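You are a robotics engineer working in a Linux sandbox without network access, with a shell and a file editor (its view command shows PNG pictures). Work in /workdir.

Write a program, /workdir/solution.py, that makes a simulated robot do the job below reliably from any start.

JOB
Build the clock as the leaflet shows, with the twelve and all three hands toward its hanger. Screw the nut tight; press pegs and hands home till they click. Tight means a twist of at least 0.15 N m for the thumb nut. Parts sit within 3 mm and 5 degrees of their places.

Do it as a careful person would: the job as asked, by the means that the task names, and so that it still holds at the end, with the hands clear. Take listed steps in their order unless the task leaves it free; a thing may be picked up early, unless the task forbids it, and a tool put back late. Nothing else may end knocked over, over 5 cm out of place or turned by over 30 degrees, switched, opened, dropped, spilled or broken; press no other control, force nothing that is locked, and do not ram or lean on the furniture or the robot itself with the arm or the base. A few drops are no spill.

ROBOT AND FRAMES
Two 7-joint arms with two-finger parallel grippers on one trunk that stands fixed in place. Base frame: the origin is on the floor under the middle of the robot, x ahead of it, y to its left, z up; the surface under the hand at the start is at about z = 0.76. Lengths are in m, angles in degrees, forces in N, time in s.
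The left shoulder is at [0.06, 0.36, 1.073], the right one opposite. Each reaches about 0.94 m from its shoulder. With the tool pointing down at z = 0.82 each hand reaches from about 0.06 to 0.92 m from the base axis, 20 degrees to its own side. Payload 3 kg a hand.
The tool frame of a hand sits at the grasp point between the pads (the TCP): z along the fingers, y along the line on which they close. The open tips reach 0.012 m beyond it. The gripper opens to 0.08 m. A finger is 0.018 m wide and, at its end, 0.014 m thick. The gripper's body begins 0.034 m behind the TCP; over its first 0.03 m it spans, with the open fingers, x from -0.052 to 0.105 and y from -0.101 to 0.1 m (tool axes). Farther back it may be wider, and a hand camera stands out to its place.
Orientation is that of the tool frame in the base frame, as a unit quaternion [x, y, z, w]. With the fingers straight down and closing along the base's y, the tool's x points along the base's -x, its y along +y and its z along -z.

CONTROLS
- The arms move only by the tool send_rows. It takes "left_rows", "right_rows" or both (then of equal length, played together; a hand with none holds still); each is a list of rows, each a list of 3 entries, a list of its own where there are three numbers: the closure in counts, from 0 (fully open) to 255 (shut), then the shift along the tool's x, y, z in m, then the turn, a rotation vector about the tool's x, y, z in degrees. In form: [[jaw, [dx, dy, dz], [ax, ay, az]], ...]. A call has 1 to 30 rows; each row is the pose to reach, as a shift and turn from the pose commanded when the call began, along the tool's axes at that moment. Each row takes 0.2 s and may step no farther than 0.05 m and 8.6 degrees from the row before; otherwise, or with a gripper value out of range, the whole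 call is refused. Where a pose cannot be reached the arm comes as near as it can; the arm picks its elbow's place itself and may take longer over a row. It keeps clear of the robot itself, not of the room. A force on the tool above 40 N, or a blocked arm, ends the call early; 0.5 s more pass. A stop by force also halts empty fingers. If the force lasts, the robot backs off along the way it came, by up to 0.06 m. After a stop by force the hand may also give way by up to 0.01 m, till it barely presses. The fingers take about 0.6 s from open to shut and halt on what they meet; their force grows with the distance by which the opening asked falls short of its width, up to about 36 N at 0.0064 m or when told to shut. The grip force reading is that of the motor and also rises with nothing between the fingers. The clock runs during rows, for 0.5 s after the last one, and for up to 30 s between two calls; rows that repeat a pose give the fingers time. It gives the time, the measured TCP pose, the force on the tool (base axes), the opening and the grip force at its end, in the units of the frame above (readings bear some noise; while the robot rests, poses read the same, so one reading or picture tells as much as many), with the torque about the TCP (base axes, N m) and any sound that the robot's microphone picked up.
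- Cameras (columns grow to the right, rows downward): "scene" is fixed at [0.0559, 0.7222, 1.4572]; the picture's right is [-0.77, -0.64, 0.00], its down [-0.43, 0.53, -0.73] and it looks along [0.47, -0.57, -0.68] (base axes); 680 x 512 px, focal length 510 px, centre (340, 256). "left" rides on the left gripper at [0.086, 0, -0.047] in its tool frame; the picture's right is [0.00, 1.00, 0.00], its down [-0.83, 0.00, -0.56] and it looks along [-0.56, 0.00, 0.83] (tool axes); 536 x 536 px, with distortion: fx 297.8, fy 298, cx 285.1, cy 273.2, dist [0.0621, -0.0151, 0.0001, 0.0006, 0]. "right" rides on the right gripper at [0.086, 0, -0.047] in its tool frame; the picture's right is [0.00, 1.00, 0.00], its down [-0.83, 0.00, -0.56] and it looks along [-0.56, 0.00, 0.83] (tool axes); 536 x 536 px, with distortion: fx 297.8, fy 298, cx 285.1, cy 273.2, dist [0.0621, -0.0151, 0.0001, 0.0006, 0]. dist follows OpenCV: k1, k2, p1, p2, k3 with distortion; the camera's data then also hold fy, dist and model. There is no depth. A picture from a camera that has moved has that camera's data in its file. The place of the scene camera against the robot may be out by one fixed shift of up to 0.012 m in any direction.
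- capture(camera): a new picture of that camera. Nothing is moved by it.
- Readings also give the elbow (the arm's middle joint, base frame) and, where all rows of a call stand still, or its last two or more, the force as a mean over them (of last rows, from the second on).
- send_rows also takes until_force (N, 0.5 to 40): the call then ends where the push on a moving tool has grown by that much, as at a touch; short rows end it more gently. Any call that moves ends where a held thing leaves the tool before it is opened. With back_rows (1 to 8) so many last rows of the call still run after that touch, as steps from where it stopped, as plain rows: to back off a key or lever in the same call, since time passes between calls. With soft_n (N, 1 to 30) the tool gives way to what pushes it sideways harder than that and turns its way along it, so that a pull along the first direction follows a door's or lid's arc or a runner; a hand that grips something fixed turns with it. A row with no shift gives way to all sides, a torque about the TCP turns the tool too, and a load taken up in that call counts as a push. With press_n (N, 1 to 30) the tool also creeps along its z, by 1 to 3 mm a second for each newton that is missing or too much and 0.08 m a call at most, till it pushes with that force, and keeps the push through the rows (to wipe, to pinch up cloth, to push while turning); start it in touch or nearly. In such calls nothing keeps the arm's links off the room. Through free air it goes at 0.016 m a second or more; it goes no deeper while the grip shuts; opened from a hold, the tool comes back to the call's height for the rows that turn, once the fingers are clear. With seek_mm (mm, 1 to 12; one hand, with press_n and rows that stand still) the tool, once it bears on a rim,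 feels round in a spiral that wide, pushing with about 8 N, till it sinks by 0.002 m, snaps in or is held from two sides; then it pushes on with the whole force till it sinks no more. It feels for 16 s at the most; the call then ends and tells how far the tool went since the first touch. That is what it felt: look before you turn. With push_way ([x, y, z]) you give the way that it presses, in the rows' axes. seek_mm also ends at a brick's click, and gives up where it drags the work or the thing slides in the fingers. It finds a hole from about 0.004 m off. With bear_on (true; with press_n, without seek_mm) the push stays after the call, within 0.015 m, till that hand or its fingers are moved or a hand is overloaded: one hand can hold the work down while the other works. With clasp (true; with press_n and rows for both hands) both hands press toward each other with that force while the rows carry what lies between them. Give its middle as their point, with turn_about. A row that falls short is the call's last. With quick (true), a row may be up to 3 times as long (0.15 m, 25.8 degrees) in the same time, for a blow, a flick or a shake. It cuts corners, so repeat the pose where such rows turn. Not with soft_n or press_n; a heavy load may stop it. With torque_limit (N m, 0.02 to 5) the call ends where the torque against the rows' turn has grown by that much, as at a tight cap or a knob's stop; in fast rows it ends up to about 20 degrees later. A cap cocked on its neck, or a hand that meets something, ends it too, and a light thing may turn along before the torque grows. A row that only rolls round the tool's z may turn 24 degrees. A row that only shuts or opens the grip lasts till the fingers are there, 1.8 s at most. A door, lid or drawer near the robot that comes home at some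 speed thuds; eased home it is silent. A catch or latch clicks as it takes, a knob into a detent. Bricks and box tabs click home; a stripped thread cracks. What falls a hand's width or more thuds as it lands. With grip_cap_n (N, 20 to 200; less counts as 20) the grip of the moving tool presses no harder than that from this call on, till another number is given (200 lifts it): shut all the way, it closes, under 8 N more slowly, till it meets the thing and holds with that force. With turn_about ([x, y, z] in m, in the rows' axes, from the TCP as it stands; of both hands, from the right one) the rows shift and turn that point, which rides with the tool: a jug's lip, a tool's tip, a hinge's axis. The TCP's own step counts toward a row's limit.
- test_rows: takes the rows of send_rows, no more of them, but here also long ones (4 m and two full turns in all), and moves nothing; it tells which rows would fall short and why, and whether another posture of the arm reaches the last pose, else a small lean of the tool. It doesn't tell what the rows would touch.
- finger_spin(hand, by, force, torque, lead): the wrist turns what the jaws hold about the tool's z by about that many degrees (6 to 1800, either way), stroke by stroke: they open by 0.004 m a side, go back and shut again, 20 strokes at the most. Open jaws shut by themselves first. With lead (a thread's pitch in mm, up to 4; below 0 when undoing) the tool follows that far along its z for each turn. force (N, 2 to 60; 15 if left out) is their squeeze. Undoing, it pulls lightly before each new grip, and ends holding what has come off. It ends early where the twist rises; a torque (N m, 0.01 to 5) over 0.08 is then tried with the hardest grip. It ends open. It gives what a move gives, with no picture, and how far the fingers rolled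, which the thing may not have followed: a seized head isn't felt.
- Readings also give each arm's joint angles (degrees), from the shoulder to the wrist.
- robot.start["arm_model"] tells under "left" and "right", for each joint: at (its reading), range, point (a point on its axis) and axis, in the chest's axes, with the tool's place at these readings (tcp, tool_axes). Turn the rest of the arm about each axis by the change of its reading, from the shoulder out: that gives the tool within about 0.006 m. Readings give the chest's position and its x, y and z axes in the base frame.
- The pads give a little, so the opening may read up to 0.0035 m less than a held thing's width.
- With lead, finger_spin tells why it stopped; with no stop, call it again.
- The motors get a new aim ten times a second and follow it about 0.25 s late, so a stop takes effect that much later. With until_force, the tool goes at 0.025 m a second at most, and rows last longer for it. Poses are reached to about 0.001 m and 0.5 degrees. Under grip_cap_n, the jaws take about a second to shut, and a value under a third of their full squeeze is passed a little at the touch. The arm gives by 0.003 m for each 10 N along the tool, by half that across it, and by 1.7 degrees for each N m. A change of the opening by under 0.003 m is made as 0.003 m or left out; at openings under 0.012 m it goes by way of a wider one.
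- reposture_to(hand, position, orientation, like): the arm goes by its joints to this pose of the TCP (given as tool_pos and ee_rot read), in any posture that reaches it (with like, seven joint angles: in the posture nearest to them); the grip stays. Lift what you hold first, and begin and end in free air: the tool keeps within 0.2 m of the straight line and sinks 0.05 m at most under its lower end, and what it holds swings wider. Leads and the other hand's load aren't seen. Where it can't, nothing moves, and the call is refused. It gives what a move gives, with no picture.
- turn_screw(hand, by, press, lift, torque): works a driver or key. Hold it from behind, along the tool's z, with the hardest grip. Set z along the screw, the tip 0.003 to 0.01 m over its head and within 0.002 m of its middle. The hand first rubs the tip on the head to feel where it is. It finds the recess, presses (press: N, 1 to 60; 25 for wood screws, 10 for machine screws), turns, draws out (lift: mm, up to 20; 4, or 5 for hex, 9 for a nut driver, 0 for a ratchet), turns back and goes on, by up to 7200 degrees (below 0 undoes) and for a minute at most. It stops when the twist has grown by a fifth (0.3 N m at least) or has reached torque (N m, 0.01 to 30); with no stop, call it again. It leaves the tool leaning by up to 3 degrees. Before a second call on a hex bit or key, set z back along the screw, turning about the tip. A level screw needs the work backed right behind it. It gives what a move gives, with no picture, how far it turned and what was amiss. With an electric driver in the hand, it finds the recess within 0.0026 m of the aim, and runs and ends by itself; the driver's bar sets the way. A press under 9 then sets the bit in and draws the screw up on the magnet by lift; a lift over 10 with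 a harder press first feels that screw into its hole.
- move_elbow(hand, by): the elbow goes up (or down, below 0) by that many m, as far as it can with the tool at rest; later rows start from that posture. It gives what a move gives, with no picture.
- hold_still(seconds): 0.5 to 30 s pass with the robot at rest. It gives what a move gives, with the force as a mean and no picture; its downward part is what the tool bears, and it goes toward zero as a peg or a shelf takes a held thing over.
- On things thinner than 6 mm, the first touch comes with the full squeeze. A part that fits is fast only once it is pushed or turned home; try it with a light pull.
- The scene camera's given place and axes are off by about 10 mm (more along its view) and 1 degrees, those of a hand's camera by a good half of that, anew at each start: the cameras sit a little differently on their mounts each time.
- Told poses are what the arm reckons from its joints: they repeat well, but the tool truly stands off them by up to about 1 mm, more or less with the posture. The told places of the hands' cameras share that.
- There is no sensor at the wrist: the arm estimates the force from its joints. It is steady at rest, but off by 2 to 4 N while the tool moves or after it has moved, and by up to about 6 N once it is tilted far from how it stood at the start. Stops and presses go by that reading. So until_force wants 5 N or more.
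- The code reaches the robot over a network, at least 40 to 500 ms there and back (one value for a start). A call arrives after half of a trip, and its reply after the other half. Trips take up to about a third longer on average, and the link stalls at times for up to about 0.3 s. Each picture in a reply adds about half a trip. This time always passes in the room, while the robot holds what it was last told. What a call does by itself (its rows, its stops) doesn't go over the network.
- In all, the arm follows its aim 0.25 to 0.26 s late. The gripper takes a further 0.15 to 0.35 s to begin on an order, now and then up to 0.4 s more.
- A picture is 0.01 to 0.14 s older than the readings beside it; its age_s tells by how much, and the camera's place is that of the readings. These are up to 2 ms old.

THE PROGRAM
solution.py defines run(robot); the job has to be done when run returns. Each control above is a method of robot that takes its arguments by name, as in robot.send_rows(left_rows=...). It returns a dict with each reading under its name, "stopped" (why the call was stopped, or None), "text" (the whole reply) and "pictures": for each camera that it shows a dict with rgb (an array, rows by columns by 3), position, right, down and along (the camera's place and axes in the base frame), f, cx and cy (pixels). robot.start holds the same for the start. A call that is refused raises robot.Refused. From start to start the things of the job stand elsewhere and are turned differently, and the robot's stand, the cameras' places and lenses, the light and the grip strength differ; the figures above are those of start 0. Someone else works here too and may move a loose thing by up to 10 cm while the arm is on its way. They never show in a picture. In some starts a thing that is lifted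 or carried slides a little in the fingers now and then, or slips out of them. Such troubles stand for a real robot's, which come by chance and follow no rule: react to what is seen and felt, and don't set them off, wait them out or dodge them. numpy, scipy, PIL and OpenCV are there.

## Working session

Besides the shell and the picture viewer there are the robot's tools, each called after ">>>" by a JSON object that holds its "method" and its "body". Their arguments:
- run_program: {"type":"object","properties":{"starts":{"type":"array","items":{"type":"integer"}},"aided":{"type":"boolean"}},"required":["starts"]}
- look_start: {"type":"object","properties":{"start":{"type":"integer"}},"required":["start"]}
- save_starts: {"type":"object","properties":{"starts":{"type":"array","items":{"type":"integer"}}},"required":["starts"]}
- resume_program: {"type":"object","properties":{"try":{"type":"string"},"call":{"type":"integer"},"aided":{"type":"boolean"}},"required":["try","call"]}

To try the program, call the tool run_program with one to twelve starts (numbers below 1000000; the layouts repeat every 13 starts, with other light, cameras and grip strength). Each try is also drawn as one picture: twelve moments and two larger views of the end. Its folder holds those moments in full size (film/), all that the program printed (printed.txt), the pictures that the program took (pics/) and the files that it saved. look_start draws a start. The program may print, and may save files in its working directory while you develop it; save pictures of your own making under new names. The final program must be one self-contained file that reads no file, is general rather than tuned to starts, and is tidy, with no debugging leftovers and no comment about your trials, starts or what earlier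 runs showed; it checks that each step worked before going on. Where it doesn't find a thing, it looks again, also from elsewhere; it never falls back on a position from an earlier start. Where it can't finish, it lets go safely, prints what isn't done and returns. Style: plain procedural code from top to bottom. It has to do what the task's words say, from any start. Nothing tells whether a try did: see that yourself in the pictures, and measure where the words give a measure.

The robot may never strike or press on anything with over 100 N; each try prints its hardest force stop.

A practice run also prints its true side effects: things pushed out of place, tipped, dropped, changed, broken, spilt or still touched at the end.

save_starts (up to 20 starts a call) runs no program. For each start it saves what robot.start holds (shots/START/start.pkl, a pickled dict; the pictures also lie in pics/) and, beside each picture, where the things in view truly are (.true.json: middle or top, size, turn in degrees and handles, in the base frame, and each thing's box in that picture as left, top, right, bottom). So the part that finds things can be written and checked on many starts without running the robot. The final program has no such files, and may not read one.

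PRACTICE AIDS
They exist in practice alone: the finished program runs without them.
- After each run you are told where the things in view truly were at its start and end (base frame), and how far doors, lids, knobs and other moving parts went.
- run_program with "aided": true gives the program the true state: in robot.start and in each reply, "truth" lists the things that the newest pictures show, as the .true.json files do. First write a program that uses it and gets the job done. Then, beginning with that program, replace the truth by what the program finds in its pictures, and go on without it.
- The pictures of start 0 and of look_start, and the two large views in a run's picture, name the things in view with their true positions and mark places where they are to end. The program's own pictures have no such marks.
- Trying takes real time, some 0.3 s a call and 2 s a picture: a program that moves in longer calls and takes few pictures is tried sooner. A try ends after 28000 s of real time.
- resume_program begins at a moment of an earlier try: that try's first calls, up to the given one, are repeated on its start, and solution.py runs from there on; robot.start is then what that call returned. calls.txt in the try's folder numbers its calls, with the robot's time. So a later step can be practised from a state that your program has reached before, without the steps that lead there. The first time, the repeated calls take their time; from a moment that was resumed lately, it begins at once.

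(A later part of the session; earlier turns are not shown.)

View /tmp/a.png

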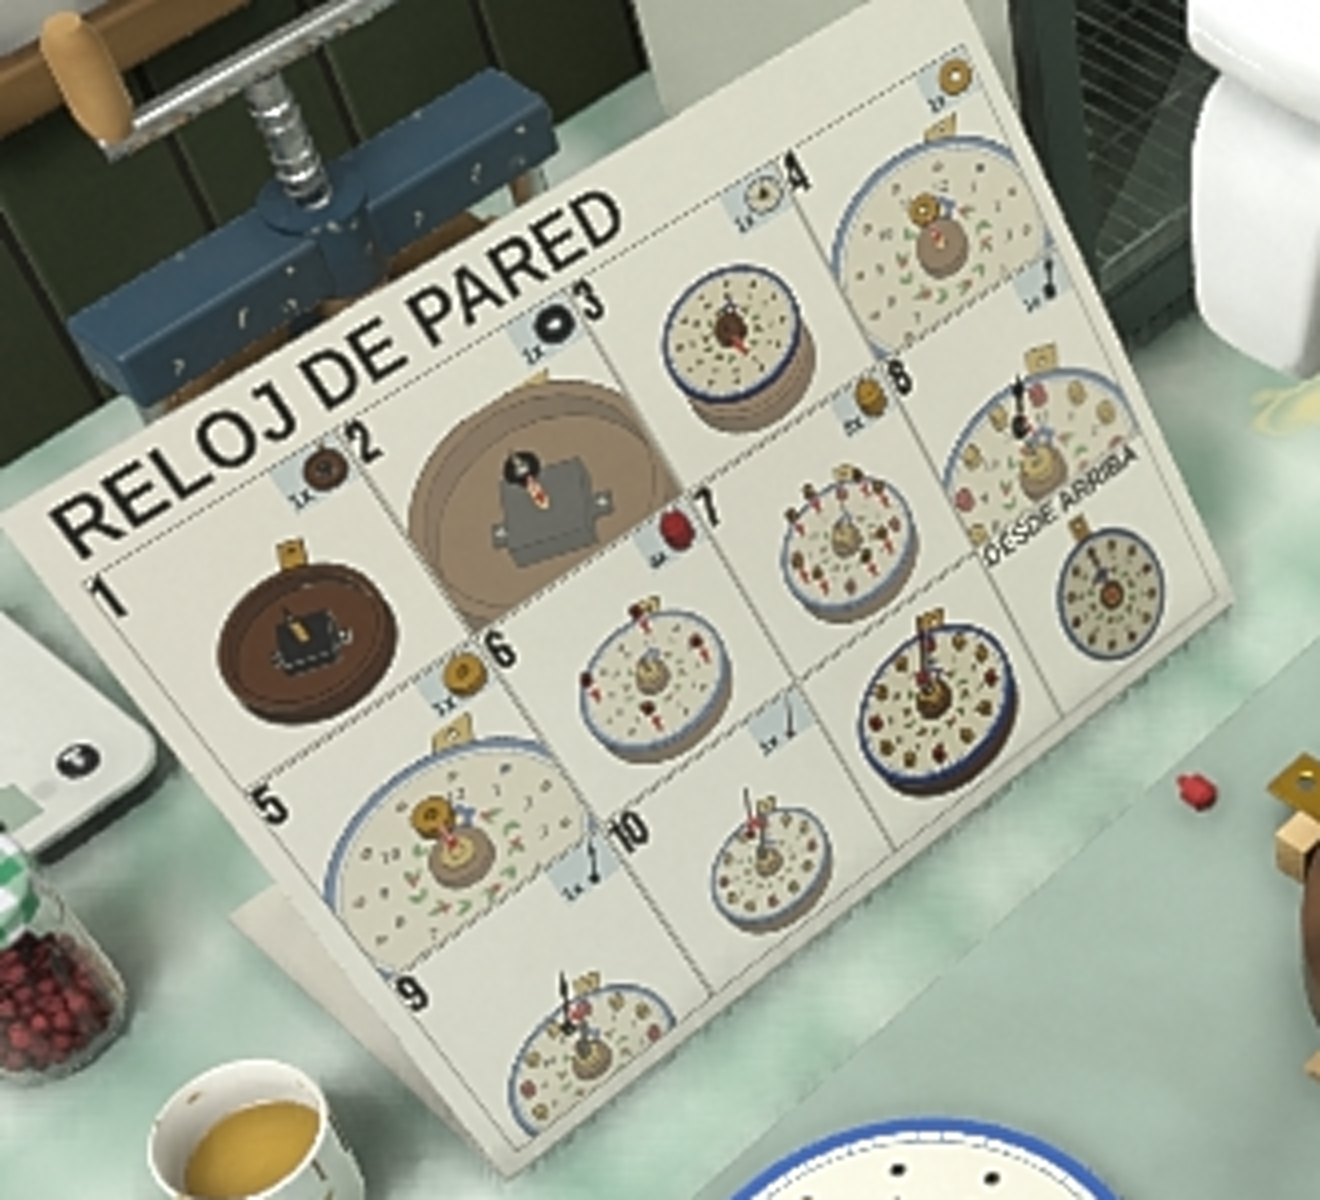

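```bash
mkdir -p /workdir/dev && cd /workdir/dev && cat > lib0.py <<'E'
import numpy as np, cv2, pickle, time
from scipy.spatial.transform import Rotation as Rot
DOWN=np.diag([-1.,1.,-1.])
S={}
def Rz(a): return Rot.from_euler('z',a,degrees=True).as_matrix()
def Ry(a): return Rot.from_euler('y',a,degrees=True).as_matrix()
def Rx(a): return Rot.from_euler('x',a,degrees=True).as_matrix()
def ori(yaw=0,pitch=0): return Rz(yaw)@DOWN@Ry(pitch)
def init(robot):
    S['robot']=robot; S['r']=robot.start; S['log']=[]
    S['jaw']={h:(0 if robot.start[h+'_finger_gap']>0.078 else 255) for h in ('left','right')}
def pose(h):
    r=S['r']; return np.array(r[h+'_tool_pos']),Rot.from_quat(r[h+'_ee_rot']).as_matrix()
def note(r):
    S['r']={**S['r'],**r}; return r
def show(h,tag=''):
    r=S['r']; print(tag,'t',r['time'],r[h+'_tool_pos'],'F',r[h+'_force'],'T',r[h+'_ft_torque'],'gap',r[h+'_finger_gap'],r[h+'_grasp_force'],'stop',r['stopped'],'q',r[h+'_joint angles'])
def move(h,p,R=None,jaw=None,step=0.04,astep=8,**kw):
    if jaw is not None: S['jaw'][h]=jaw
    while True:
        p0,R0=pose(h); R1=R0 if R is None else R
        d=R0.T@(np.array(p)-p0); w=Rot.from_matrix(R0.T@R1).as_rotvec(degrees=True)
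        n=int(max(1,np.ceil(np.linalg.norm(d)/step),np.ceil(np.linalg.norm(w)/astep)))
        rows=[[S['jaw'][h],(d*k/n).tolist(),(w*k/n).tolist()] for k in range(1,min(n,30)+1)]
        r=note(S['robot'].send_rows(**{h+'_rows':rows},**kw))
        if n<=30 or r['stopped']: return r
def cnt(gap): return int(round(255*(1-gap/0.08)))
def grip(h,jaw,**kw):
    S['jaw'][h]=jaw
    return note(S['robot'].send_rows(**{h+'_rows':[[jaw,[0,0,0],[0,0,0]]]},**kw))
def snap(h,name):
    r=note(S['robot'].capture(camera=h)); pic=dict(r['pictures'][h])
    if h!='scene': pic['tcp'],pic['R']=pose(h); pic['gap']=S['r'][h+'_finger_gap']
    pic['truth']=r.get('truth')
    pickle.dump(pic,open(name+'.pkl','wb')); cv2.imwrite(name+'.png',pic['rgb'][...,::-1]); return pic
def look_at(h,target,dist,yaw,pitch,**kw):
    R=ori(yaw,pitch); along=R@np.array([-0.562,0,0.827]); cam=np.array(target)-along*dist
    return move(h,cam-R@np.array([0.086,0,-0.047]),R,**kw)
E
cat > e1.py <<'E'
def run(robot):
    init(robot)
    t=time.time()
    r=move('left',[0.5,0.15,1.05],ori(0,0)); print(r.keys()); print(r['text']); print(list(r.get('pictures',{}).keys()),time.time()-t)
    look_at('left',[0.73,0.17,0.9],0.33,0,-20); show('left'); snap('left','leaf')
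    look_at('left',[0.44,0.06,0.8],0.3,0,20); show('left'); snap('left','case_top')
    look_at('left',[0.44,0.06,0.8],0.2,0,0); show('left'); snap('left','case_1')
    look_at('left',[0.474,0.387,0.78],0.3,0,20); show('left'); snap('left','dial_top')
    look_at('left',[0.474,0.387,0.78],0.17,0,0); show('left'); snap('left','dial_1')
    look_at('left',[0.30,0.42,0.78],0.17,0,0); show('left'); snap('left','sec')
    look_at('right',[0.45,-0.2,0.78],0.35,0,20); show('right'); snap('right','r_top')
    look_at('right',[0.47,-0.29,0.78],0.13,0,0); show('right'); snap('right','r_wash')
    look_at('right',[0.45,-0.29,0.88],0.13,0,0)
    look_at('right',[0.32,-0.1,0.78],0.15,0,0); show('right'); r=snap('right','r_hands')
    print(r['truth'])
    look_at('right',[0.5,-0.08,0.78],0.15,0,0); show('right'); r=snap('right','r_tray')
    print(time.time()-t)
E
cat lib0.py e1.py > ../solution.py
```

```text
(no output)
```

>>> {"method": "run_program", "body": {"starts": [0], "aided": true}}

```text
start 0: the program ran to its end; ended at 28 s after 22 calls; force stops 0; side effects: none; picture: runs/002_start0/film.png
truly, at the start (base frame, m): rubber washer middle [0.495, -0.27, 0.779], turned -90.0 degrees; clock dial middle [0.474, 0.387, 0.778], turned 38.0 degrees; brass washer middle [0.435, -0.27, 0.779], turned -90.0 degrees; thumb nut middle [0.525, -0.315, 0.773], turned -42.0 degrees; gold hour peg middle [0.273, 0.043, 0.776], turned 66.0 degrees; gold hour peg middle [0.64, -0.036, 0.767], turned 102.0 degrees; red hour peg middle [0.48, -0.103, 0.781], turned -90.0 degrees; gold hour peg middle [0.436, -0.147, 0.781], turned -90.0 degrees; gold hour peg middle [0.482, -0.363, 0.767], turned 45.0 degrees; red hour peg middle [0.414, -0.352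, 0.767], turned 88.0 degrees; gold hour peg middle [0.48, -0.147, 0.781], turned -90.0 degrees; gold hour peg middle [0.436, -0.103, 0.781], turned -90.0 degrees; red hour peg middle [0.654, -0.159, 0.767], turned 81.0 degrees; gold hour peg middle [0.39, -0.228, 0.776], turned 107.0 degrees; gold hour peg middle [0.272, -0.12, 0.776], turned 137.0 degrees; red hour peg middle [0.551, -0.053, 0.776], turned -2.0 degrees
truly, at the end (base frame, m): clock dial middle [0.474, 0.387, 0.778], turned 38.0 degrees; gold hour peg middle [0.64, -0.036, 0.767], turned 102.0 degrees; red hour peg middle [0.48, -0.103, 0.781], turned -90.0 degrees; gold hour peg middle [0.436, -0.147, 0.781], turned -90.0 degrees; gold hour peg middle [0.48, -0.147, 0.781], turned -90.0 degrees; gold hour peg middle [0.436, -0.103, 0.781], turned -90.0 degrees; red hour peg middle [0.654, -0.159, 0.767], turned 81.0 degrees; gold hour peg middle [0.272, -0.12, 0.776], turned 137.0 degrees; red hour peg middle [0.551, -0.053, 0.776], turned -2.0 degrees; minute hand middle [0.347, -0.141, 0.773], turned -99.0 degrees; second hand middle [0.29, 0.454, 0.774], turned -17.0 degrees; clock work board middle [0.435, 0.1, 0.777], turned -90.0 degrees; clock case middle [0.439, 0.1, 0.81], turned -90.0 degrees; drying box door middle [0.801, -0.176, 0.887], turned to 0.0 degrees (shut 0.0, open 110.0); clock leaflet middle [0.733, 0.219, 0.893], turned -92.0 degrees; drying box knob middle [0.794, -0.354, 0.84], turned to -35.0 degrees (shut -35.0, open 35.0)
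truly, parts that move: drying box door turns from 0 (shut) to 110 (open) degrees: 0 at the start, 0 to 0 on the way, 0 at the end; drying box knob turns from -35 (shut) to 35 (open) degrees: -35 at the start, -35 to -35 on the way, -35 at the end
0, 42.0]
[{'name': 'rubber washer', 'centre': [0.495, -0.27, 0.779], 'size': [0.026, 0.026, 0.003], 'yaw': -90.0, 'tilt': 0, 'foot_top_z': [0.778, 0.781]}, {'name': 'clock dial', 'centre': [0.474, 0.387, 0.778], 'size': [0.19, 0.19, 0.018], 'yaw': 38.0, 'tilt': 0, 'foot_top_z': [0.769, 0.787]}, {'name': 'brass washer', 'centre': [0.435, -0.27, 0.779], 'size': [0.024, 0.024, 0.002], 'yaw': -90.0, 'tilt': 0, 'foot_top_z': [0.778, 0.78]}, {'name': 'thumb nut', 'centre': [0.525, -0.315, 0.773], 'size': [0.027, 0.027, 0.009], 'yaw': -42.0, 'tilt': 0, 'foot_top_z': [0.769, 0.778]}, {'name': 'gold hour peg', 'centre': [0.273, 0.043, 0.776], 'size': [0.014, 0.014, 0.019], 'yaw': 66.0, 'tilt': 90, 'foot_top_z': [0.769, 0.783]}, {'name': 'gold hour peg', 'centre': [0.64, -0.036, 0.767], 'size': [0.014, 0.014, 0.019], 'yaw': 102.0, 'tilt': 90, 'foot_top_z': [0.76, 0.774]}, {'name': 'red hour peg', 'centre': [0.48, -0.103, 0.781], 'size': [0.014, 0.014, 0.019], 'yaw': -90.0, 'tilt': 0, 'foot_top_z': [0.771, 0.79]}, {'name': 'gold hour peg', 'centre': [0.436, -0.147, 0.781], 'size': [0.014, 0.014, 0.019], 'yaw': -90.0, 'tilt': 0, 'foot_top_z': [0.771, 0.79]}, {'name': 'gold hour peg', 'centre': [0.482, -0.363, 0.767], 'size': [0.014, 0.014, 0.019], 'yaw': 45.0, 'tilt': 90, 'foot_top_z': [0.76, 0.774]}, {'name': 'red hour peg', 'centre': [0.414, -0.352, 0.767], 'size': [0.014, 0.014, 0.019], 'yaw': 88.0, 'tilt': 90, 'foot_top_z': [0.759, 0.775]}, {'name': 'gold hour peg', 'centre': [0.48, -0.147, 0.781], 'size': [0.014, 0.014, 0.019], 'yaw':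 -90.0, 'tilt': 0, 'foot_top_z': [0.771, 0.79]}, {'name': 'gold hour peg', 'centre': [0.436, -0.103, 0.781], 'size': [0.014, 0.014, 0.019], 'yaw': -90.0, 'tilt': 0, 'foot_top_z': [0.771, 0.79]}, {'name': 'red hour peg', 'centre': [0.654, -0.159, 0.767], 'size': [0.014, 0.014, 0.019], 'yaw': 81.0, 'tilt': 90, 'foot_top_z': [0.76, 0.774]}, {'name': 'gold hour peg', 'centre': [0.39, -0.228, 0.776], 'size': [0.014, 0.014, 0.019], 'yaw': 107.0, 'tilt': 90, 'foot_top_z': [0.769, 0.783]}, {'name': 'gold hour peg', 'centre': [0.272, -0.12, 0.776], 'size': [0.014, 0.014, 0.019], 'yaw': 137.0, 'tilt': 90, 'foot_top_z': [0.769, 0.783]}, {'name': 'red hour peg', 'centre': [0.551, -0.053, 0.776], 'size': [0.014, 0.014, 0.019], 'yaw': -2.0, 'tilt': 90, 'foot_top_z': [0.769, 0.783]}]
 t 27.9 [0.5029, -0.0814, 0.8568] F [0.5, -0.6, 0.3] T [-0.12, -0.02, -0.15] gap 0.0799 0.0 stop None q [10.8, 17.8, 20.5, 132.5, -12.1, 31.6, 41.0]
22.90297770500183
```

```bash
cd /workdir/runs/002_start0; ls . pics film; cat calls.txt | head -30; cut -c1-600 printed.txt | head -50; python - <<'E'
import cv2,numpy as np
n=['leaf','case_top','case_1','dial_top','dial_1','sec','r_top','r_wash','r_hands']
ims=[cv2.imread(x+'.png') for x in n]
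cv2.imwrite('/tmp/a.png',np.vstack([np.hstack(ims[i:i+3]) for i in (0,3,6)]))
E
```

```text
.:
calls.txt
case_1.pkl
case_1.png
case_top.pkl
case_top.png
dial_1.pkl
dial_1.png
dial_top.pkl
dial_top.png
film
film.png
leaf.pkl
leaf.png
pics
printed.txt
r_hands.pkl
r_hands.png
r_top.pkl
r_top.png
r_tray.pkl
r_tray.png
r_wash.pkl
r_wash.png
sec.pkl
sec.png
solution.py

film:
00_0s.png
01_5s.png
02_5s.png
03_12s.png
04_12s.png
05_17s.png
06_17s.png
07_22s.png
08_22s.png
09_28s.png
10_28s.png
11_28s.png

pics:
000_left.json
000_left.png
000_right.json
000_right.png
000_scene.json
000_scene.png
003_left.json
003_left.png
005_left.json
005_left.png
008_left.json
008_left.png
010_left.json
010_left.png
013_left.json
013_left.png
016_left.json
016_left.png
018_right.json
018_right.png
020_right.json
020_right.png
024_right.json
024_right.png
027_right.json
027_right.png
1 1.5 s send_rows
2 2.9 s send_rows
3 3.1 s capture
4 5.0 s send_rows
5 5.3 s capture
6 6.8 s send_rows
7 7.1 s capture
8 9.8 s send_rows
9 10.1 s capture
10 11.9 s send_rows
11 12.2 s capture
12 16.9 s send_rows
13 17.1 s capture
14 19.3 s send_rows
15 19.6 s capture
16 21.7 s send_rows
17 22.0 s capture
18 23.5 s send_rows
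19 25.8 s send_rows
20 26.1 s capture
21 27.9 s send_rows
22 28.2 s capture
dict_keys(['stopped', 'text', 'time', 'left_tool_pos', 'left_ee_rot', 'left_force', 'left_ft_torque', 'left_finger_gap', 'left_grasp_force', 'left_joint angles', 'left_elbow', 'right_tool_pos', 'right_ee_rot', 'right_force', 'right_ft_torque', 'right_finger_gap', 'right_grasp_force', 'right_joint angles', 'right_elbow', "left joints allow a turn about the tool's z of", 'chest position', 'chest axes', 'truth', 'pictures'])
time: 1.5
left_tool_pos: [0.4998, 0.1508, 1.0499]
left_ee_rot: [0.0, 1.0, -0.001, 0.002]
left_force: [0.5, -0.3, -0.4]
left_ft_torque: [0.22, 0.07, 0.1]
left_finger_gap: 0.0799
left_grasp_force: 0.1
left_joint angles: [18.7, -9.1, 6.6, 132.3, 1.2, 56.6, 24.5]
left_elbow: [0.086, 0.3411, 1.3981]
right_tool_pos: [0.5615, -0.3917, 1.0202]
right_ee_rot: [-0.001, 1.0, 0.0, 0.0]
right_force: [0.4, -0.5, -0.2]
right_ft_torque: [-0.13, -0.1, -0.08]
right_finger_gap: 0.0799
right_grasp_force: 0.0
right_joint angles: [-4.6, -4.2, 0.9, 131.5, 0.1, 52.7, -3.8]
right_elbow: [0.119, -0.363, 1.3939]
left joints allow a turn about the tool's z of: [230.0, -90.0]
chest position: [0.0002, -0.0001, 1.0732]
chest axes: [[1.0, 0.0, -0.0002], [0.0, 1.0, 0.0], [0.0002, 0.0, 1.0]]
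[] 0.8620719909667969
 t 2.9 [0.5602, 0.1691, 1.0785] F [0.1, -0.9, -0.7] T [0.14, 0.0, 0.07] gap 0.0799 0.0 stop None q [15.3, -10.4, 6.7, 135.1, -10.1, 37.3, 29.2]
 t 5.0 [0.43, 0.0607, 1.0166] F [0.0, 0.1, 0.1] T [-0.01, -0.04, -0.03] gap 0.0799 0.1 stop None q [22.9, 0.7, 11.9, 124.0, 11.4, 72.3, 29.8]
 t 6.8 [0.4141, 0.0592, 0.9188] F [-0.9, -0.6, 0.4] T [0.08, -0.03, 0.1] gap 0.0799 0.1 stop None q [25.4, 0.4, 15.0, 143.7, -0.2, 36.0, 40.4]
 t 9.8 [0.4649, 0.3886, 0.9957] F [-0.1, -0.6, 0.1] T [0.13, -0.07, -0.05] gap 0.0799 0.0 stop None q [4.8, -7.3, -8.3, 136.0, -2.0, 70.9, -2.5]
 t 11.9 [0.4648, 0.3861, 0.8739] F [-1.2, 0.1, -0.4] T [0.13, -0.08, 0.03] gap 0.0799 0.1 stop None q [4.7, -1.1, -8.5, 155.3, -0.3, 25.8, -3.8]
 t 16.9 [0.3125, 0.416, 0.8733] F [-0.2, -0.2, 0.0] T [0.02, -0.04, 0.0] gap 0.0799 0.1 stop None q [-68.8, -89.8, 87.8, 173.6, 87.5, 90.3, -62.1]
 t 19.3 [0.4284, -0.2005, 1.0456] F [0.9, -2.1, -1.5] T [0.23, -0.05, -0.12] gap 0.0799 0.0 stop None q [6.8, -12.7, 12.9, 133.9, 9.2, 77.5, 15.4]
 t 21.7 [0.4826, -0.2887, 0.8402] F [0.2, -0.6, 1.0] T [-0.07, -0.05, -0.14] gap 0.0799 0.1 stop None q [1.2, 8.0, 7.8, 150.5, -2.1, 22.3, 11.1]
 t 25.8 [0.3223, -0.0996, 0.8566] F [1.0, -1.4, -0.3] T [-0.1, 0.07, 0.01] gap 0.0799 0.2 stop None q [16.0, -3.2, 29.8, 161.8, 4.0, 21.0, 42.0]
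[{'name': 'rubber washer', 'centre': [0.495, -0.27, 0.779], 'size': [0.026, 0.026, 0.003], 'yaw': -90.0, 'tilt': 0, 'foot_top_z': [0.778, 0.781]}, {'name': 'clock dial', 'centre': [0.474, 0.387, 0.778], 'size': [0.19, 0.19, 0.018], 'yaw': 38.0, 'tilt': 0, 'foot_top_z': [0.769, 0.787]}, {'name': 'brass washer', 'centre': [0.435, -0.27, 0.779], 'size': [0.024, 0.024, 0.002], 'yaw': -90.0, 'tilt': 0, 'foot_top_z': [0.778, 0.78]}, {'name': 'thumb nut', 'centre': [0.525, -0.315, 0.773], 'size': [0.027, 0.027, 0.009], 'yaw': -42.0, 'tilt': 0, 'foot_top_z': [0.769, 0.778]}, {'name': 'gold hour peg', 
 t 27.9 [0.5029, -0.0814, 0.8568] F [0.5, -0.6, 0.3] T [-0.12, -0.02, -0.15] gap 0.0799 0.0 stop None q [10.8, 17.8, 20.5, 132.5, -12.1, 31.6, 41.0]
22.90297770500183
```

View /tmp/a.png

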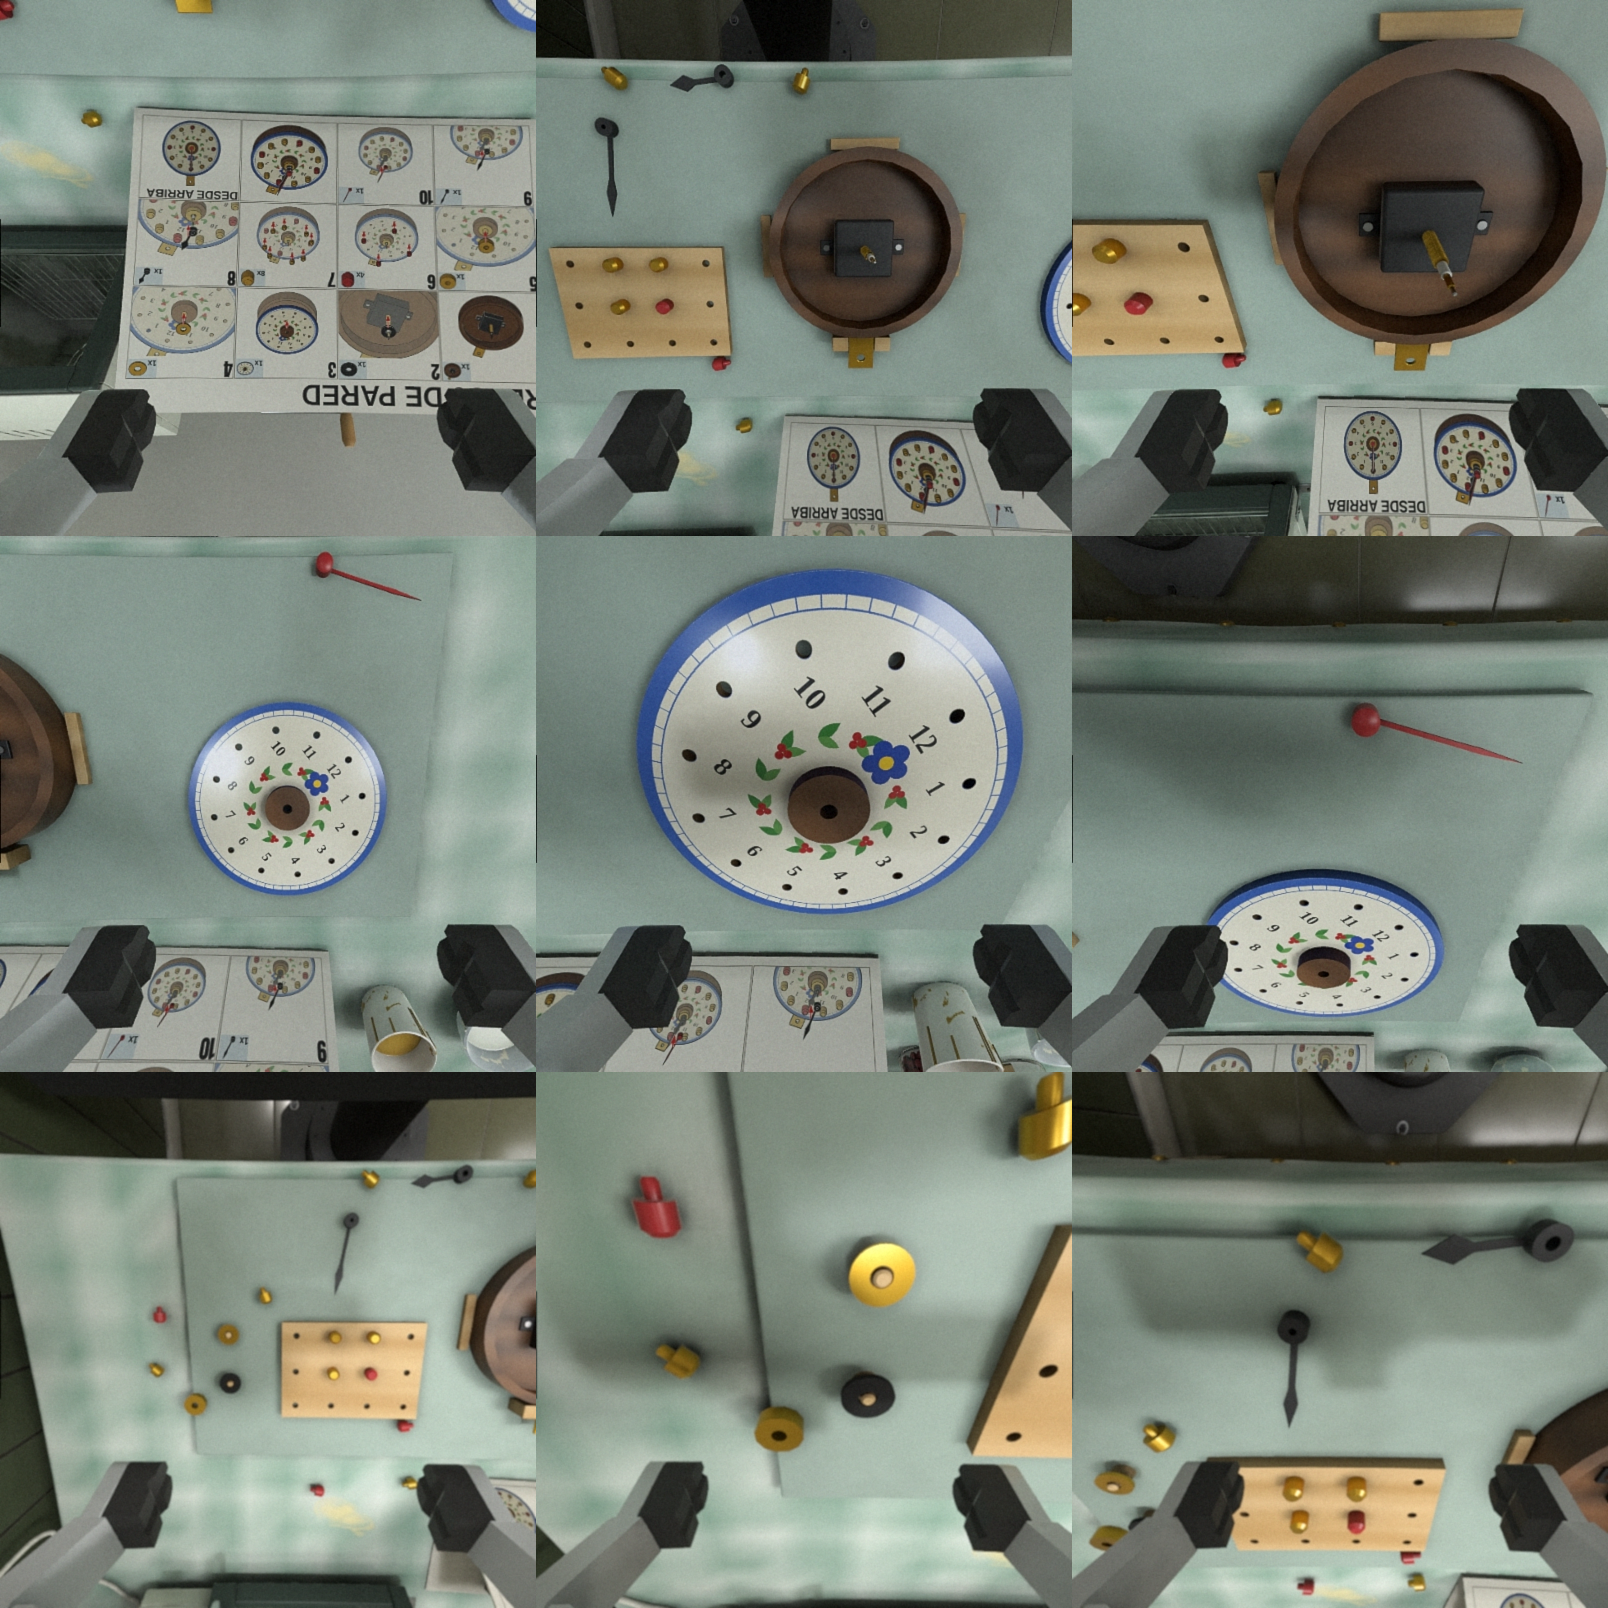

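View /workdir/runs/002_start0/film.png

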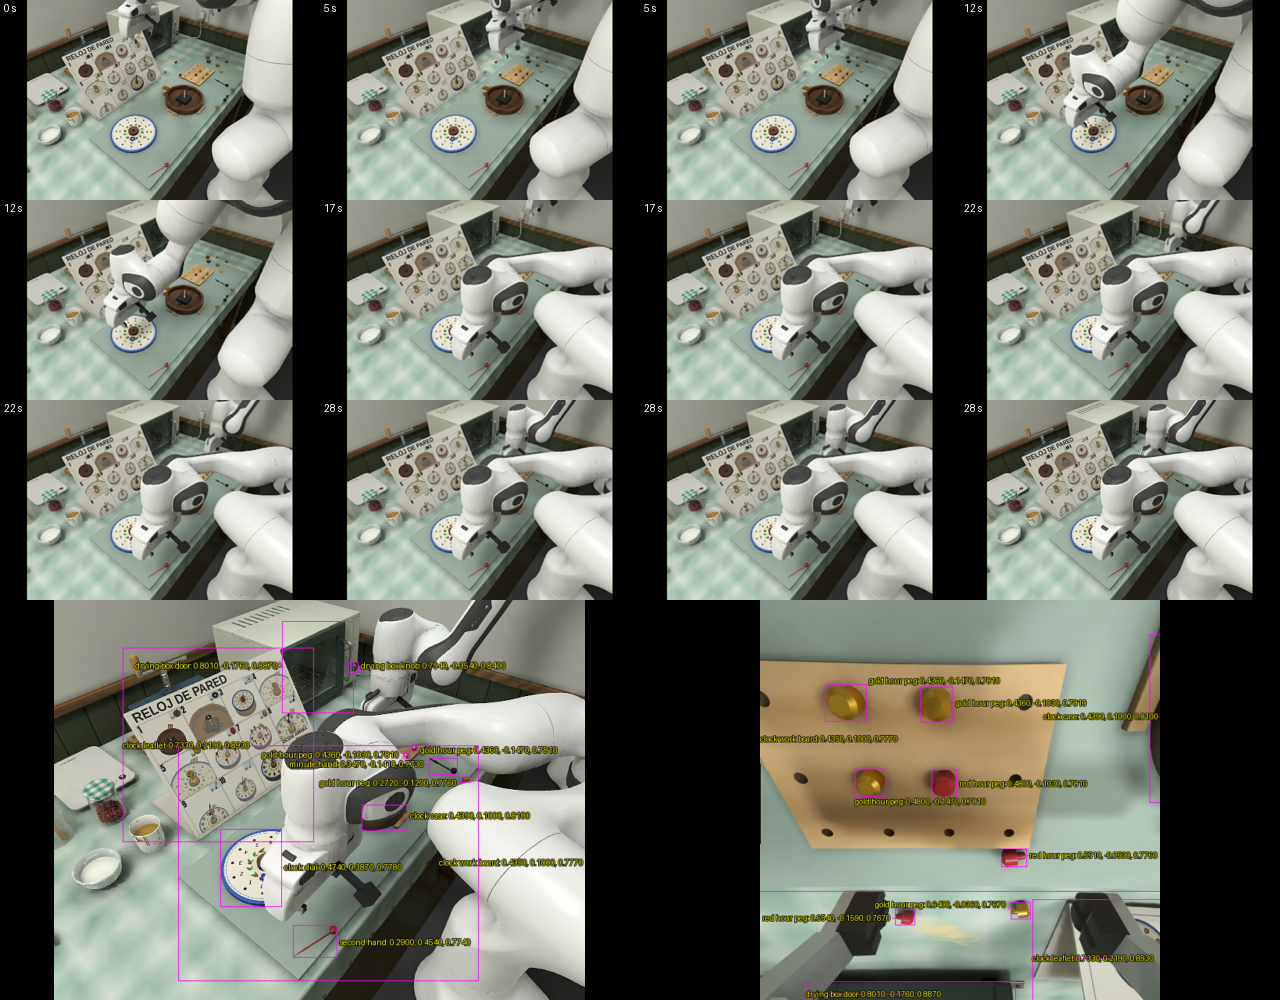

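```bash
cd /workdir/dev && cat > e2.py <<'E'
def run(robot):
    init(robot)
    move('right',[0.45,-0.42,1.05],ori(0,0))
    for h,park in (('left',[0.45,0.42,1.05]),('right',[0.45,-0.42,1.05])):
        move(h,[0.48,-0.1,1.0],ori(0,0))
        s=1 if h=='left' else -1
        i=0
        for yaw,pitch,dist in [(0,30,.26),(0,0,.2),(0,10,.15),(s*40,15,.2),(-s*45,30,.22),(-s*45,0,.17),(-s*90,20,.2),(-s*135,20,.2),(-s*90,0,.15),(-s*20,35,.18)]:
            look_at(h,[0.48,-0.125,0.779],dist,yaw,pitch); show(h); snap(h,f'{h}_tray{i}'); i+=1
        move(h,[0.42,0.3*s,0.92],ori(0,0))
        for g in (0.06,0.04,0.02,0.0):
            grip(h,cnt(g)); grip(h,cnt(g)); snap(h,f'{h}_fing{int(g*1000)}'); show(h)
        grip(h,0)
        if h=='left':
            move(h,[0.44,0.25,0.95],ori(-45,0))
            for k,(yaw,pitch,dist) in enumerate([(-90,-10,.15),(-90,-22,.15),(-45,-22,.14),(-90,30,.16)]):
                look_at(h,[0.43,0.1,0.845],dist,yaw,pitch); show(h); snap(h,f'shaft{k}')
            move(h,[0.44,0.25,0.98],ori(-45,0))
        move(h,park,ori(0,0))
    # each hand looks at the other
    move('right',[0.5,-0.1,0.95],ori(0,0),jaw=cnt(0.02))
    look_at('left',[0.5,-0.1,0.99],0.3,-90,-50); show('left'); show('right'); snap('left','other0')
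    move('right',[0.5,-0.1,0.95],ori(90,0)); show('right'); snap('left','other1')
    move('right',[0.5,-0.05,0.95],ori(-90,0)); show('right'); snap('left','other2')
    move('right',[0.5,0.0,0.96],ori(0,0)); show('right'); snap('left','other3')
    move('right',[0.5,0.0,0.96],ori(-90,0)); show('right'); snap('left','other4')
E
cat lib0.py e2.py > ../solution.py
```

```text
(no output)
```

>>> {"method": "run_program", "body": {"starts": [0]}}

```text
start 0: the program ran to its end; ended at 128 s after 94 calls; force stops 0; side effects: none; picture: runs/003_start0/film.png
truly, at the start (base frame, m): rubber washer middle [0.495, -0.27, 0.779], turned -90.0 degrees; clock dial middle [0.474, 0.387, 0.778], turned 38.0 degrees; brass washer middle [0.435, -0.27, 0.779], turned -90.0 degrees; thumb nut middle [0.525, -0.315, 0.773], turned -42.0 degrees; gold hour peg middle [0.273, 0.043, 0.776], turned 66.0 degrees; gold hour peg middle [0.64, -0.036, 0.767], turned 102.0 degrees; red hour peg middle [0.48, -0.103, 0.781], turned -90.0 degrees; gold hour peg middle [0.436, -0.147, 0.781], turned -90.0 degrees; gold hour peg middle [0.482, -0.363, 0.767], turned 45.0 degrees; red hour peg middle [0.414, -0.352, 0.767], turned 88.0 degrees; gold hour peg middle [0.48, -0.147, 0.781], turned -90.0 degrees; gold hour peg middle [0.436, -0.103, 0.781], turned -90.0 degrees; red hour peg middle [0.654, -0.159, 0.767], turned 81.0 degrees; gold hour peg middle [0.39, -0.228, 0.776], turned 107.0 degrees; gold hour peg middle [0.272, -0.12, 0.776], turned 137.0 degrees; red hour peg middle [0.551, -0.053, 0.776], turned -2.0 degrees
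truly, at the end (base frame, m): rubber washer middle [0.495, -0.27, 0.779], turned -90.0 degrees; clock dial middle [0.474, 0.387, 0.778], turned 38.0 degrees; brass washer middle [0.435, -0.27, 0.779], turned -90.0 degrees; thumb nut middle [0.525, -0.315, 0.773], turned -42.0 degrees; gold hour peg middle [0.273, 0.043, 0.776], turned 66.0 degrees; gold hour peg middle [0.64, -0.036, 0.767], turned 102.0 degrees; red hour peg middle [0.48, -0.103, 0.781], turned -90.0 degrees; gold hour peg middle [0.436, -0.147, 0.781], turned -90.0 degrees; gold hour peg middle [0.482, -0.363, 0.767], turned 45.0 degrees; red hour peg middle [0.414, -0.352, 0.767], turned 88.0 degrees; gold hour peg middle [0.48, -0.147, 0.781], turned -90.0 degrees; gold hour peg middle [0.436, -0.103, 0.781], turned -90.0 degrees; red hour peg middle [0.654, -0.159, 0.767], turned 81.0 degrees; gold hour peg middle [0.39, -0.228, 0.776], turned 107.0 degrees; gold hour peg middle [0.272, -0.12, 0.776], turned 137.0 degrees; red hour peg middle [0.551, -0.053, 0.776], turned -2.0 degrees
e q [7.1, 8.3, 18.3, 136.0, 15.8, 43.5, 53.3]
 t 75.7 [0.5045, -0.0996, 0.9141] F [0.1, -1.9, 0.2] T [0.02, -0.19, -0.23] gap 0.0799 0.0 stop None q [11.3, 24.7, 23.4, 108.8, -14.8, 78.9, -3.3]
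 t 77.6 [0.4733, -0.1324, 0.873] F [-0.2, -0.2, 0.5] T [0.09, -0.11, -0.03] gap 0.0799 0.0 stop None q [3.0, 8.6, 25.0, 142.9, -7.4, 29.5, -10.8]
 t 80.3 [0.4805, -0.1093, 0.8989] F [-0.4, -0.9, -1.9] T [-0.15, -0.11, -0.23] gap 0.0799 0.2 stop None q [8.5, 12.9, 27.1, 129.8, -27.4, 54.2, -35.0]
 t 82.6 [0.4676, -0.1134, 0.8992] F [-0.5, 0.6, 0.7] T [0.03, -0.13, -0.17] gap 0.0799 0.0 stop None q [5.8, 5.5, 28.5, 141.9, -40.0, 36.4, -67.9]
 t 85.1 [0.4805, -0.1235, 0.856] F [0.0, -1.3, -0.1] T [0.03, 0.04, -0.12] gap 0.0799 0.0 stop None q [-2.9, 13.7, 30.5, 140.5, -14.7, 28.4, -49.9]
 t 88.3 [0.5228, -0.1096, 0.872] F [-0.3, -1.8, -1.1] T [-0.08, -0.03, -0.32] gap 0.0799 0.0 stop None q [10.8, 33.2, 18.3, 102.0, -4.4, 80.9, 11.6]
 t 94.8 [0.4214, -0.3005, 0.9193] F [0.6, -0.4, -0.7] T [0.01, 0.03, -0.14] gap 0.0599 0.0 stop None q [-0.6, -15.5, 10.9, 161.3, 5.4, 34.2, 5.1]
 t 97.6 [0.4214, -0.3005, 0.9193] F [0.8, -0.4, -0.8] T [0.0, 0.05, -0.13] gap 0.04 0.1 stop None q [-0.6, -15.5, 10.9, 161.3, 5.4, 34.2, 5.1]
 t 100.4 [0.4214, -0.3005, 0.9193] F [0.8, -0.1, -0.9] T [-0.02, 0.05, -0.14] gap 0.02 0.0 stop None q [-0.6, -15.5, 10.9, 161.3, 5.4, 34.2, 5.1]
 t 103.1 [0.4214, -0.3005, 0.9193] F [0.6, -0.1, -0.9] T [-0.01, 0.04, -0.14] gap 0.0 28.4 stop None q [-0.6, -15.5, 10.9, 161.3, 5.4, 34.2, 5.1]
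 t 113.9 [0.4992, 0.107, 1.0573] F [-0.4, 0.4, -0.8] T [0.04, -0.13, 0.02] gap 0.0799 0.1 stop None q [44.6, -10.8, -25.2, 139.5, 61.1, 49.6, -113.0]
 t 113.9 [0.5007, -0.1012, 0.9479] F [-1.0, -0.7, -1.3] T [-0.13, -0.25, -0.12] gap 0.02 0.0 stop None q [7.0, 4.1, 23.4, 133.9, -2.7, 42.2, 32.6]
 t 118.3 [0.4996, -0.099, 0.9501] F [0.4, -1.7, -0.8] T [0.04, -0.13, -0.18] gap 0.02 0.1 stop None q [4.0, 4.0, 26.7, 133.7, -2.5, 42.7, -57.7]
 t 124.2 [0.4999, -0.0498, 0.9504] F [-0.4, 0.4, 0.4] T [-0.09, -0.18, -0.05] gap 0.02 0.1 stop None q [-38.1, 29.9, 76.4, 125.9, -37.6, 53.1, -209.0]
 t 126.1 [0.5004, -0.0417, 0.9507] F [-0.1, 0.1, 0.3] T [-0.23, -0.17, 0.07] gap 0.02 0.1 stop stopped in row 3 (right hand): the arm was blocked; the commanded pose is now the measured one q [-41.3, 60.0, 89.1, 122.0, -64.5, 74.0, -209.0]
 t 127.6 [0.4995, -0.0008, 0.9598] F [0.8, -1.9, -0.5] T [0.06, -0.08, -0.25] gap 0.02 0.1 stop None q [-33.7, 57.9, 86.9, 116.6, -61.8, 74.2, -191.8]
```

```bash
cd /workdir/runs/003_start0; cat printed.txt | cut -c1-200 | head -22; cat > /workdir/dev/mont.py <<'E'
import sys,cv2,numpy as np
def mont(ims,nc,out,sc=1):
    ims=[cv2.resize(i,None,fx=sc,fy=sc,interpolation=cv2.INTER_AREA if sc<1 else cv2.INTER_CUBIC) for i in ims]
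    H=max(i.shape[0] for i in ims);W=max(i.shape[1] for i in ims)
    ims=[np.pad(i,((0,H-i.shape[0]),(0,W-i.shape[1]),(0,0))) for i in ims]
    while len(ims)%nc: ims.append(ims[0]*0)
    cv2.imwrite(out,np.vstack([np.hstack(ims[i:i+nc]) for i in range(0,len(ims),nc)]))
if __name__=='__main__':
    ims=[]
    for f in sys.argv[4:]:
        im=cv2.imread(f); cv2.putText(im,f.split('/')[-1][:-4],(5,20),0,0.7,(255,0,255),2); ims.append(im)
    mont(ims,int(sys.argv[2]),sys.argv[1],float(sys.argv[3]))
E
python /workdir/dev/mont.py /tmp/a.png 3 1 shaft0.png shaft1.png shaft2.png other0.png other1.png other3.png other4.png left_fing20.png left_fing0.png
```

```text
 t 6.8 [0.5102, -0.1259, 0.9543] F [-0.1, 0.0, -0.6] T [0.04, 0.0, -0.1] gap 0.0799 0.0 stop None q [29.5, 43.1, 17.3, 72.9, 8.7, 87.4, 42.7]
 t 8.9 [0.4546, -0.1255, 0.8979] F [-1.4, 0.1, 0.1] T [0.09, -0.1, -0.08] gap 0.0799 0.1 stop None q [39.6, 25.9, 11.9, 110.5, -7.3, 43.9, 55.6]
 t 10.6 [0.4941, -0.1248, 0.8549] F [-0.3, 0.2, -0.3] T [0.09, 0.01, 0.0] gap 0.0799 0.1 stop None q [34.8, 37.5, 13.6, 97.4, -1.5, 53.0, 46.9]
 t 13.0 [0.4846, -0.1212, 0.8995] F [0.3, 0.0, -0.5] T [0.11, -0.02, 0.0] gap 0.0799 0.1 stop None q [35.3, 29.1, 11.3, 105.0, 12.6, 48.4, 77.0]
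 t 16.5 [0.5048, -0.1494, 0.9149] F [0.0, -0.4, 0.0] T [-0.01, 0.05, -0.11] gap 0.0799 0.0 stop None q [39.4, 59.0, 18.3, 49.1, -11.6, 103.4, 8.7]
 t 18.5 [0.4735, -0.1185, 0.8723] F [-0.5, 0.3, 0.2] T [0.06, -0.02, 0.02] gap 0.0799 0.0 stop None q [30.4, 30.8, 20.0, 108.6, -15.1, 43.0, 13.8]
 t 21.1 [0.48, -0.1409, 0.8991] F [-0.2, -0.4, -1.7] T [0.11, 0.17, -0.02] gap 0.0799 0.1 stop None q [35.6, 41.1, 23.0, 84.9, -26.7, 75.6, -23.6]
 t 23.7 [0.4691, -0.1362, 0.8994] F [0.1, 0.0, -0.2] T [0.04, 0.29, -0.03] gap 0.0799 0.1 stop None q [31.3, 33.4, 27.4, 101.0, -40.9, 59.9, -55.4]
 t 26.2 [0.4798, -0.1267, 0.856] F [-1.1, 0.1, 0.1] T [0.12, -0.08, 0.06] gap 0.0799 0.1 stop None q [24.6, 35.8, 26.6, 105.3, -22.0, 44.2, -26.7]
 t 29.5 [0.5229, -0.1413, 0.8717] F [0.2, 0.7, 0.6] T [-0.11, 0.07, -0.02] gap 0.0799 0.0 stop None q [36.6, 68.5, 16.3, 38.8, 0.0, 105.5, 26.9]
 t 35.7 [0.4203, 0.3004, 0.9194] F [-0.7, -0.4, -0.5] T [0.11, 0.07, 0.04] gap 0.0599 0.0 stop None q [7.6, -15.5, 2.0, 161.7, 0.9, 33.8, 8.9]
 t 38.5 [0.4203, 0.3004, 0.9194] F [-0.6, -0.3, -0.4] T [0.11, 0.07, 0.04] gap 0.04 0.2 stop None q [7.6, -15.5, 2.0, 161.7, 0.9, 33.8, 8.9]
 t 41.3 [0.4203, 0.3004, 0.9194] F [-0.6, -0.3, -0.5] T [0.1, 0.08, 0.05] gap 0.02 0.1 stop None q [7.6, -15.5, 2.0, 161.7, 0.9, 33.8, 8.9]
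 t 44.1 [0.4203, 0.3004, 0.9194] F [-0.7, -0.3, -0.7] T [0.11, 0.07, 0.03] gap 0.0 28.2 stop None q [7.6, -15.5, 2.0, 161.7, 0.9, 33.8, 8.9]
 t 50.2 [0.4303, 0.111, 0.922] F [0.8, -0.3, -0.8] T [0.01, 0.0, 0.13] gap 0.0799 0.1 stop None q [33.1, -4.2, -0.2, 150.4, 17.6, 29.3, -72.2]
 t 51.8 [0.4304, 0.1281, 0.9173] F [0.1, -0.3, -0.5] T [0.17, -0.09, 0.05] gap 0.0799 0.1 stop None q [35.1, -5.2, -4.6, 153.2, 43.7, 26.9, -98.1]
 t 54.4 [0.4163, 0.1136, 0.9113] F [-0.4, 0.7, -0.8] T [-0.06, -0.13, 0.14] gap 0.0799 0.1 stop None q [32.6, -5.0, 8.4, 160.6, 36.8, 3.5, -39.7]
 t 57.4 [0.4297, 0.0607, 0.9213] F [-1.2, -0.2, -0.2] T [0.0, 0.21, -0.12] gap 0.0799 0.0 stop None q [26.7, 12.9, 20.0, 124.9, -26.3, 68.3, -28.1]
 t 66.3 [0.5122, -0.1245, 0.9556] F [0.6, -1.4, -1.0] T [0.03, -0.14, -0.34] gap 0.0799 0.1 stop None q [5.2, 18.4, 19.4, 111.0, 6.6, 79.1, 22.4]
 t 68.3 [0.4538, -0.1254, 0.8972] F [0.0, -0.7, -0.7] T [0.01, -0.11, -0.11] gap 0.0799 0.1 stop None q [9.5, 2.7, 21.1, 145.3, -2.0, 32.3, 32.8]
 t 69.9 [0.4954, -0.1244, 0.8545] F [-0.8, -0.9, 0.7] T [0.0, -0.19, -0.15] gap 0.0799 0.1 stop None q [7.7, 17.0, 19.2, 131.9, -1.4, 41.0, 27.4]
 t 72.4 [0.4838, -0.1286, 0.9001] F [0.1, -0.9, -1.9] T [0.06, -0.01, -0.13] gap 0.0799 0.1 stop None q [7.1, 8.3, 18.3, 136.0, 15.8, 43.5, 53.3]
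```

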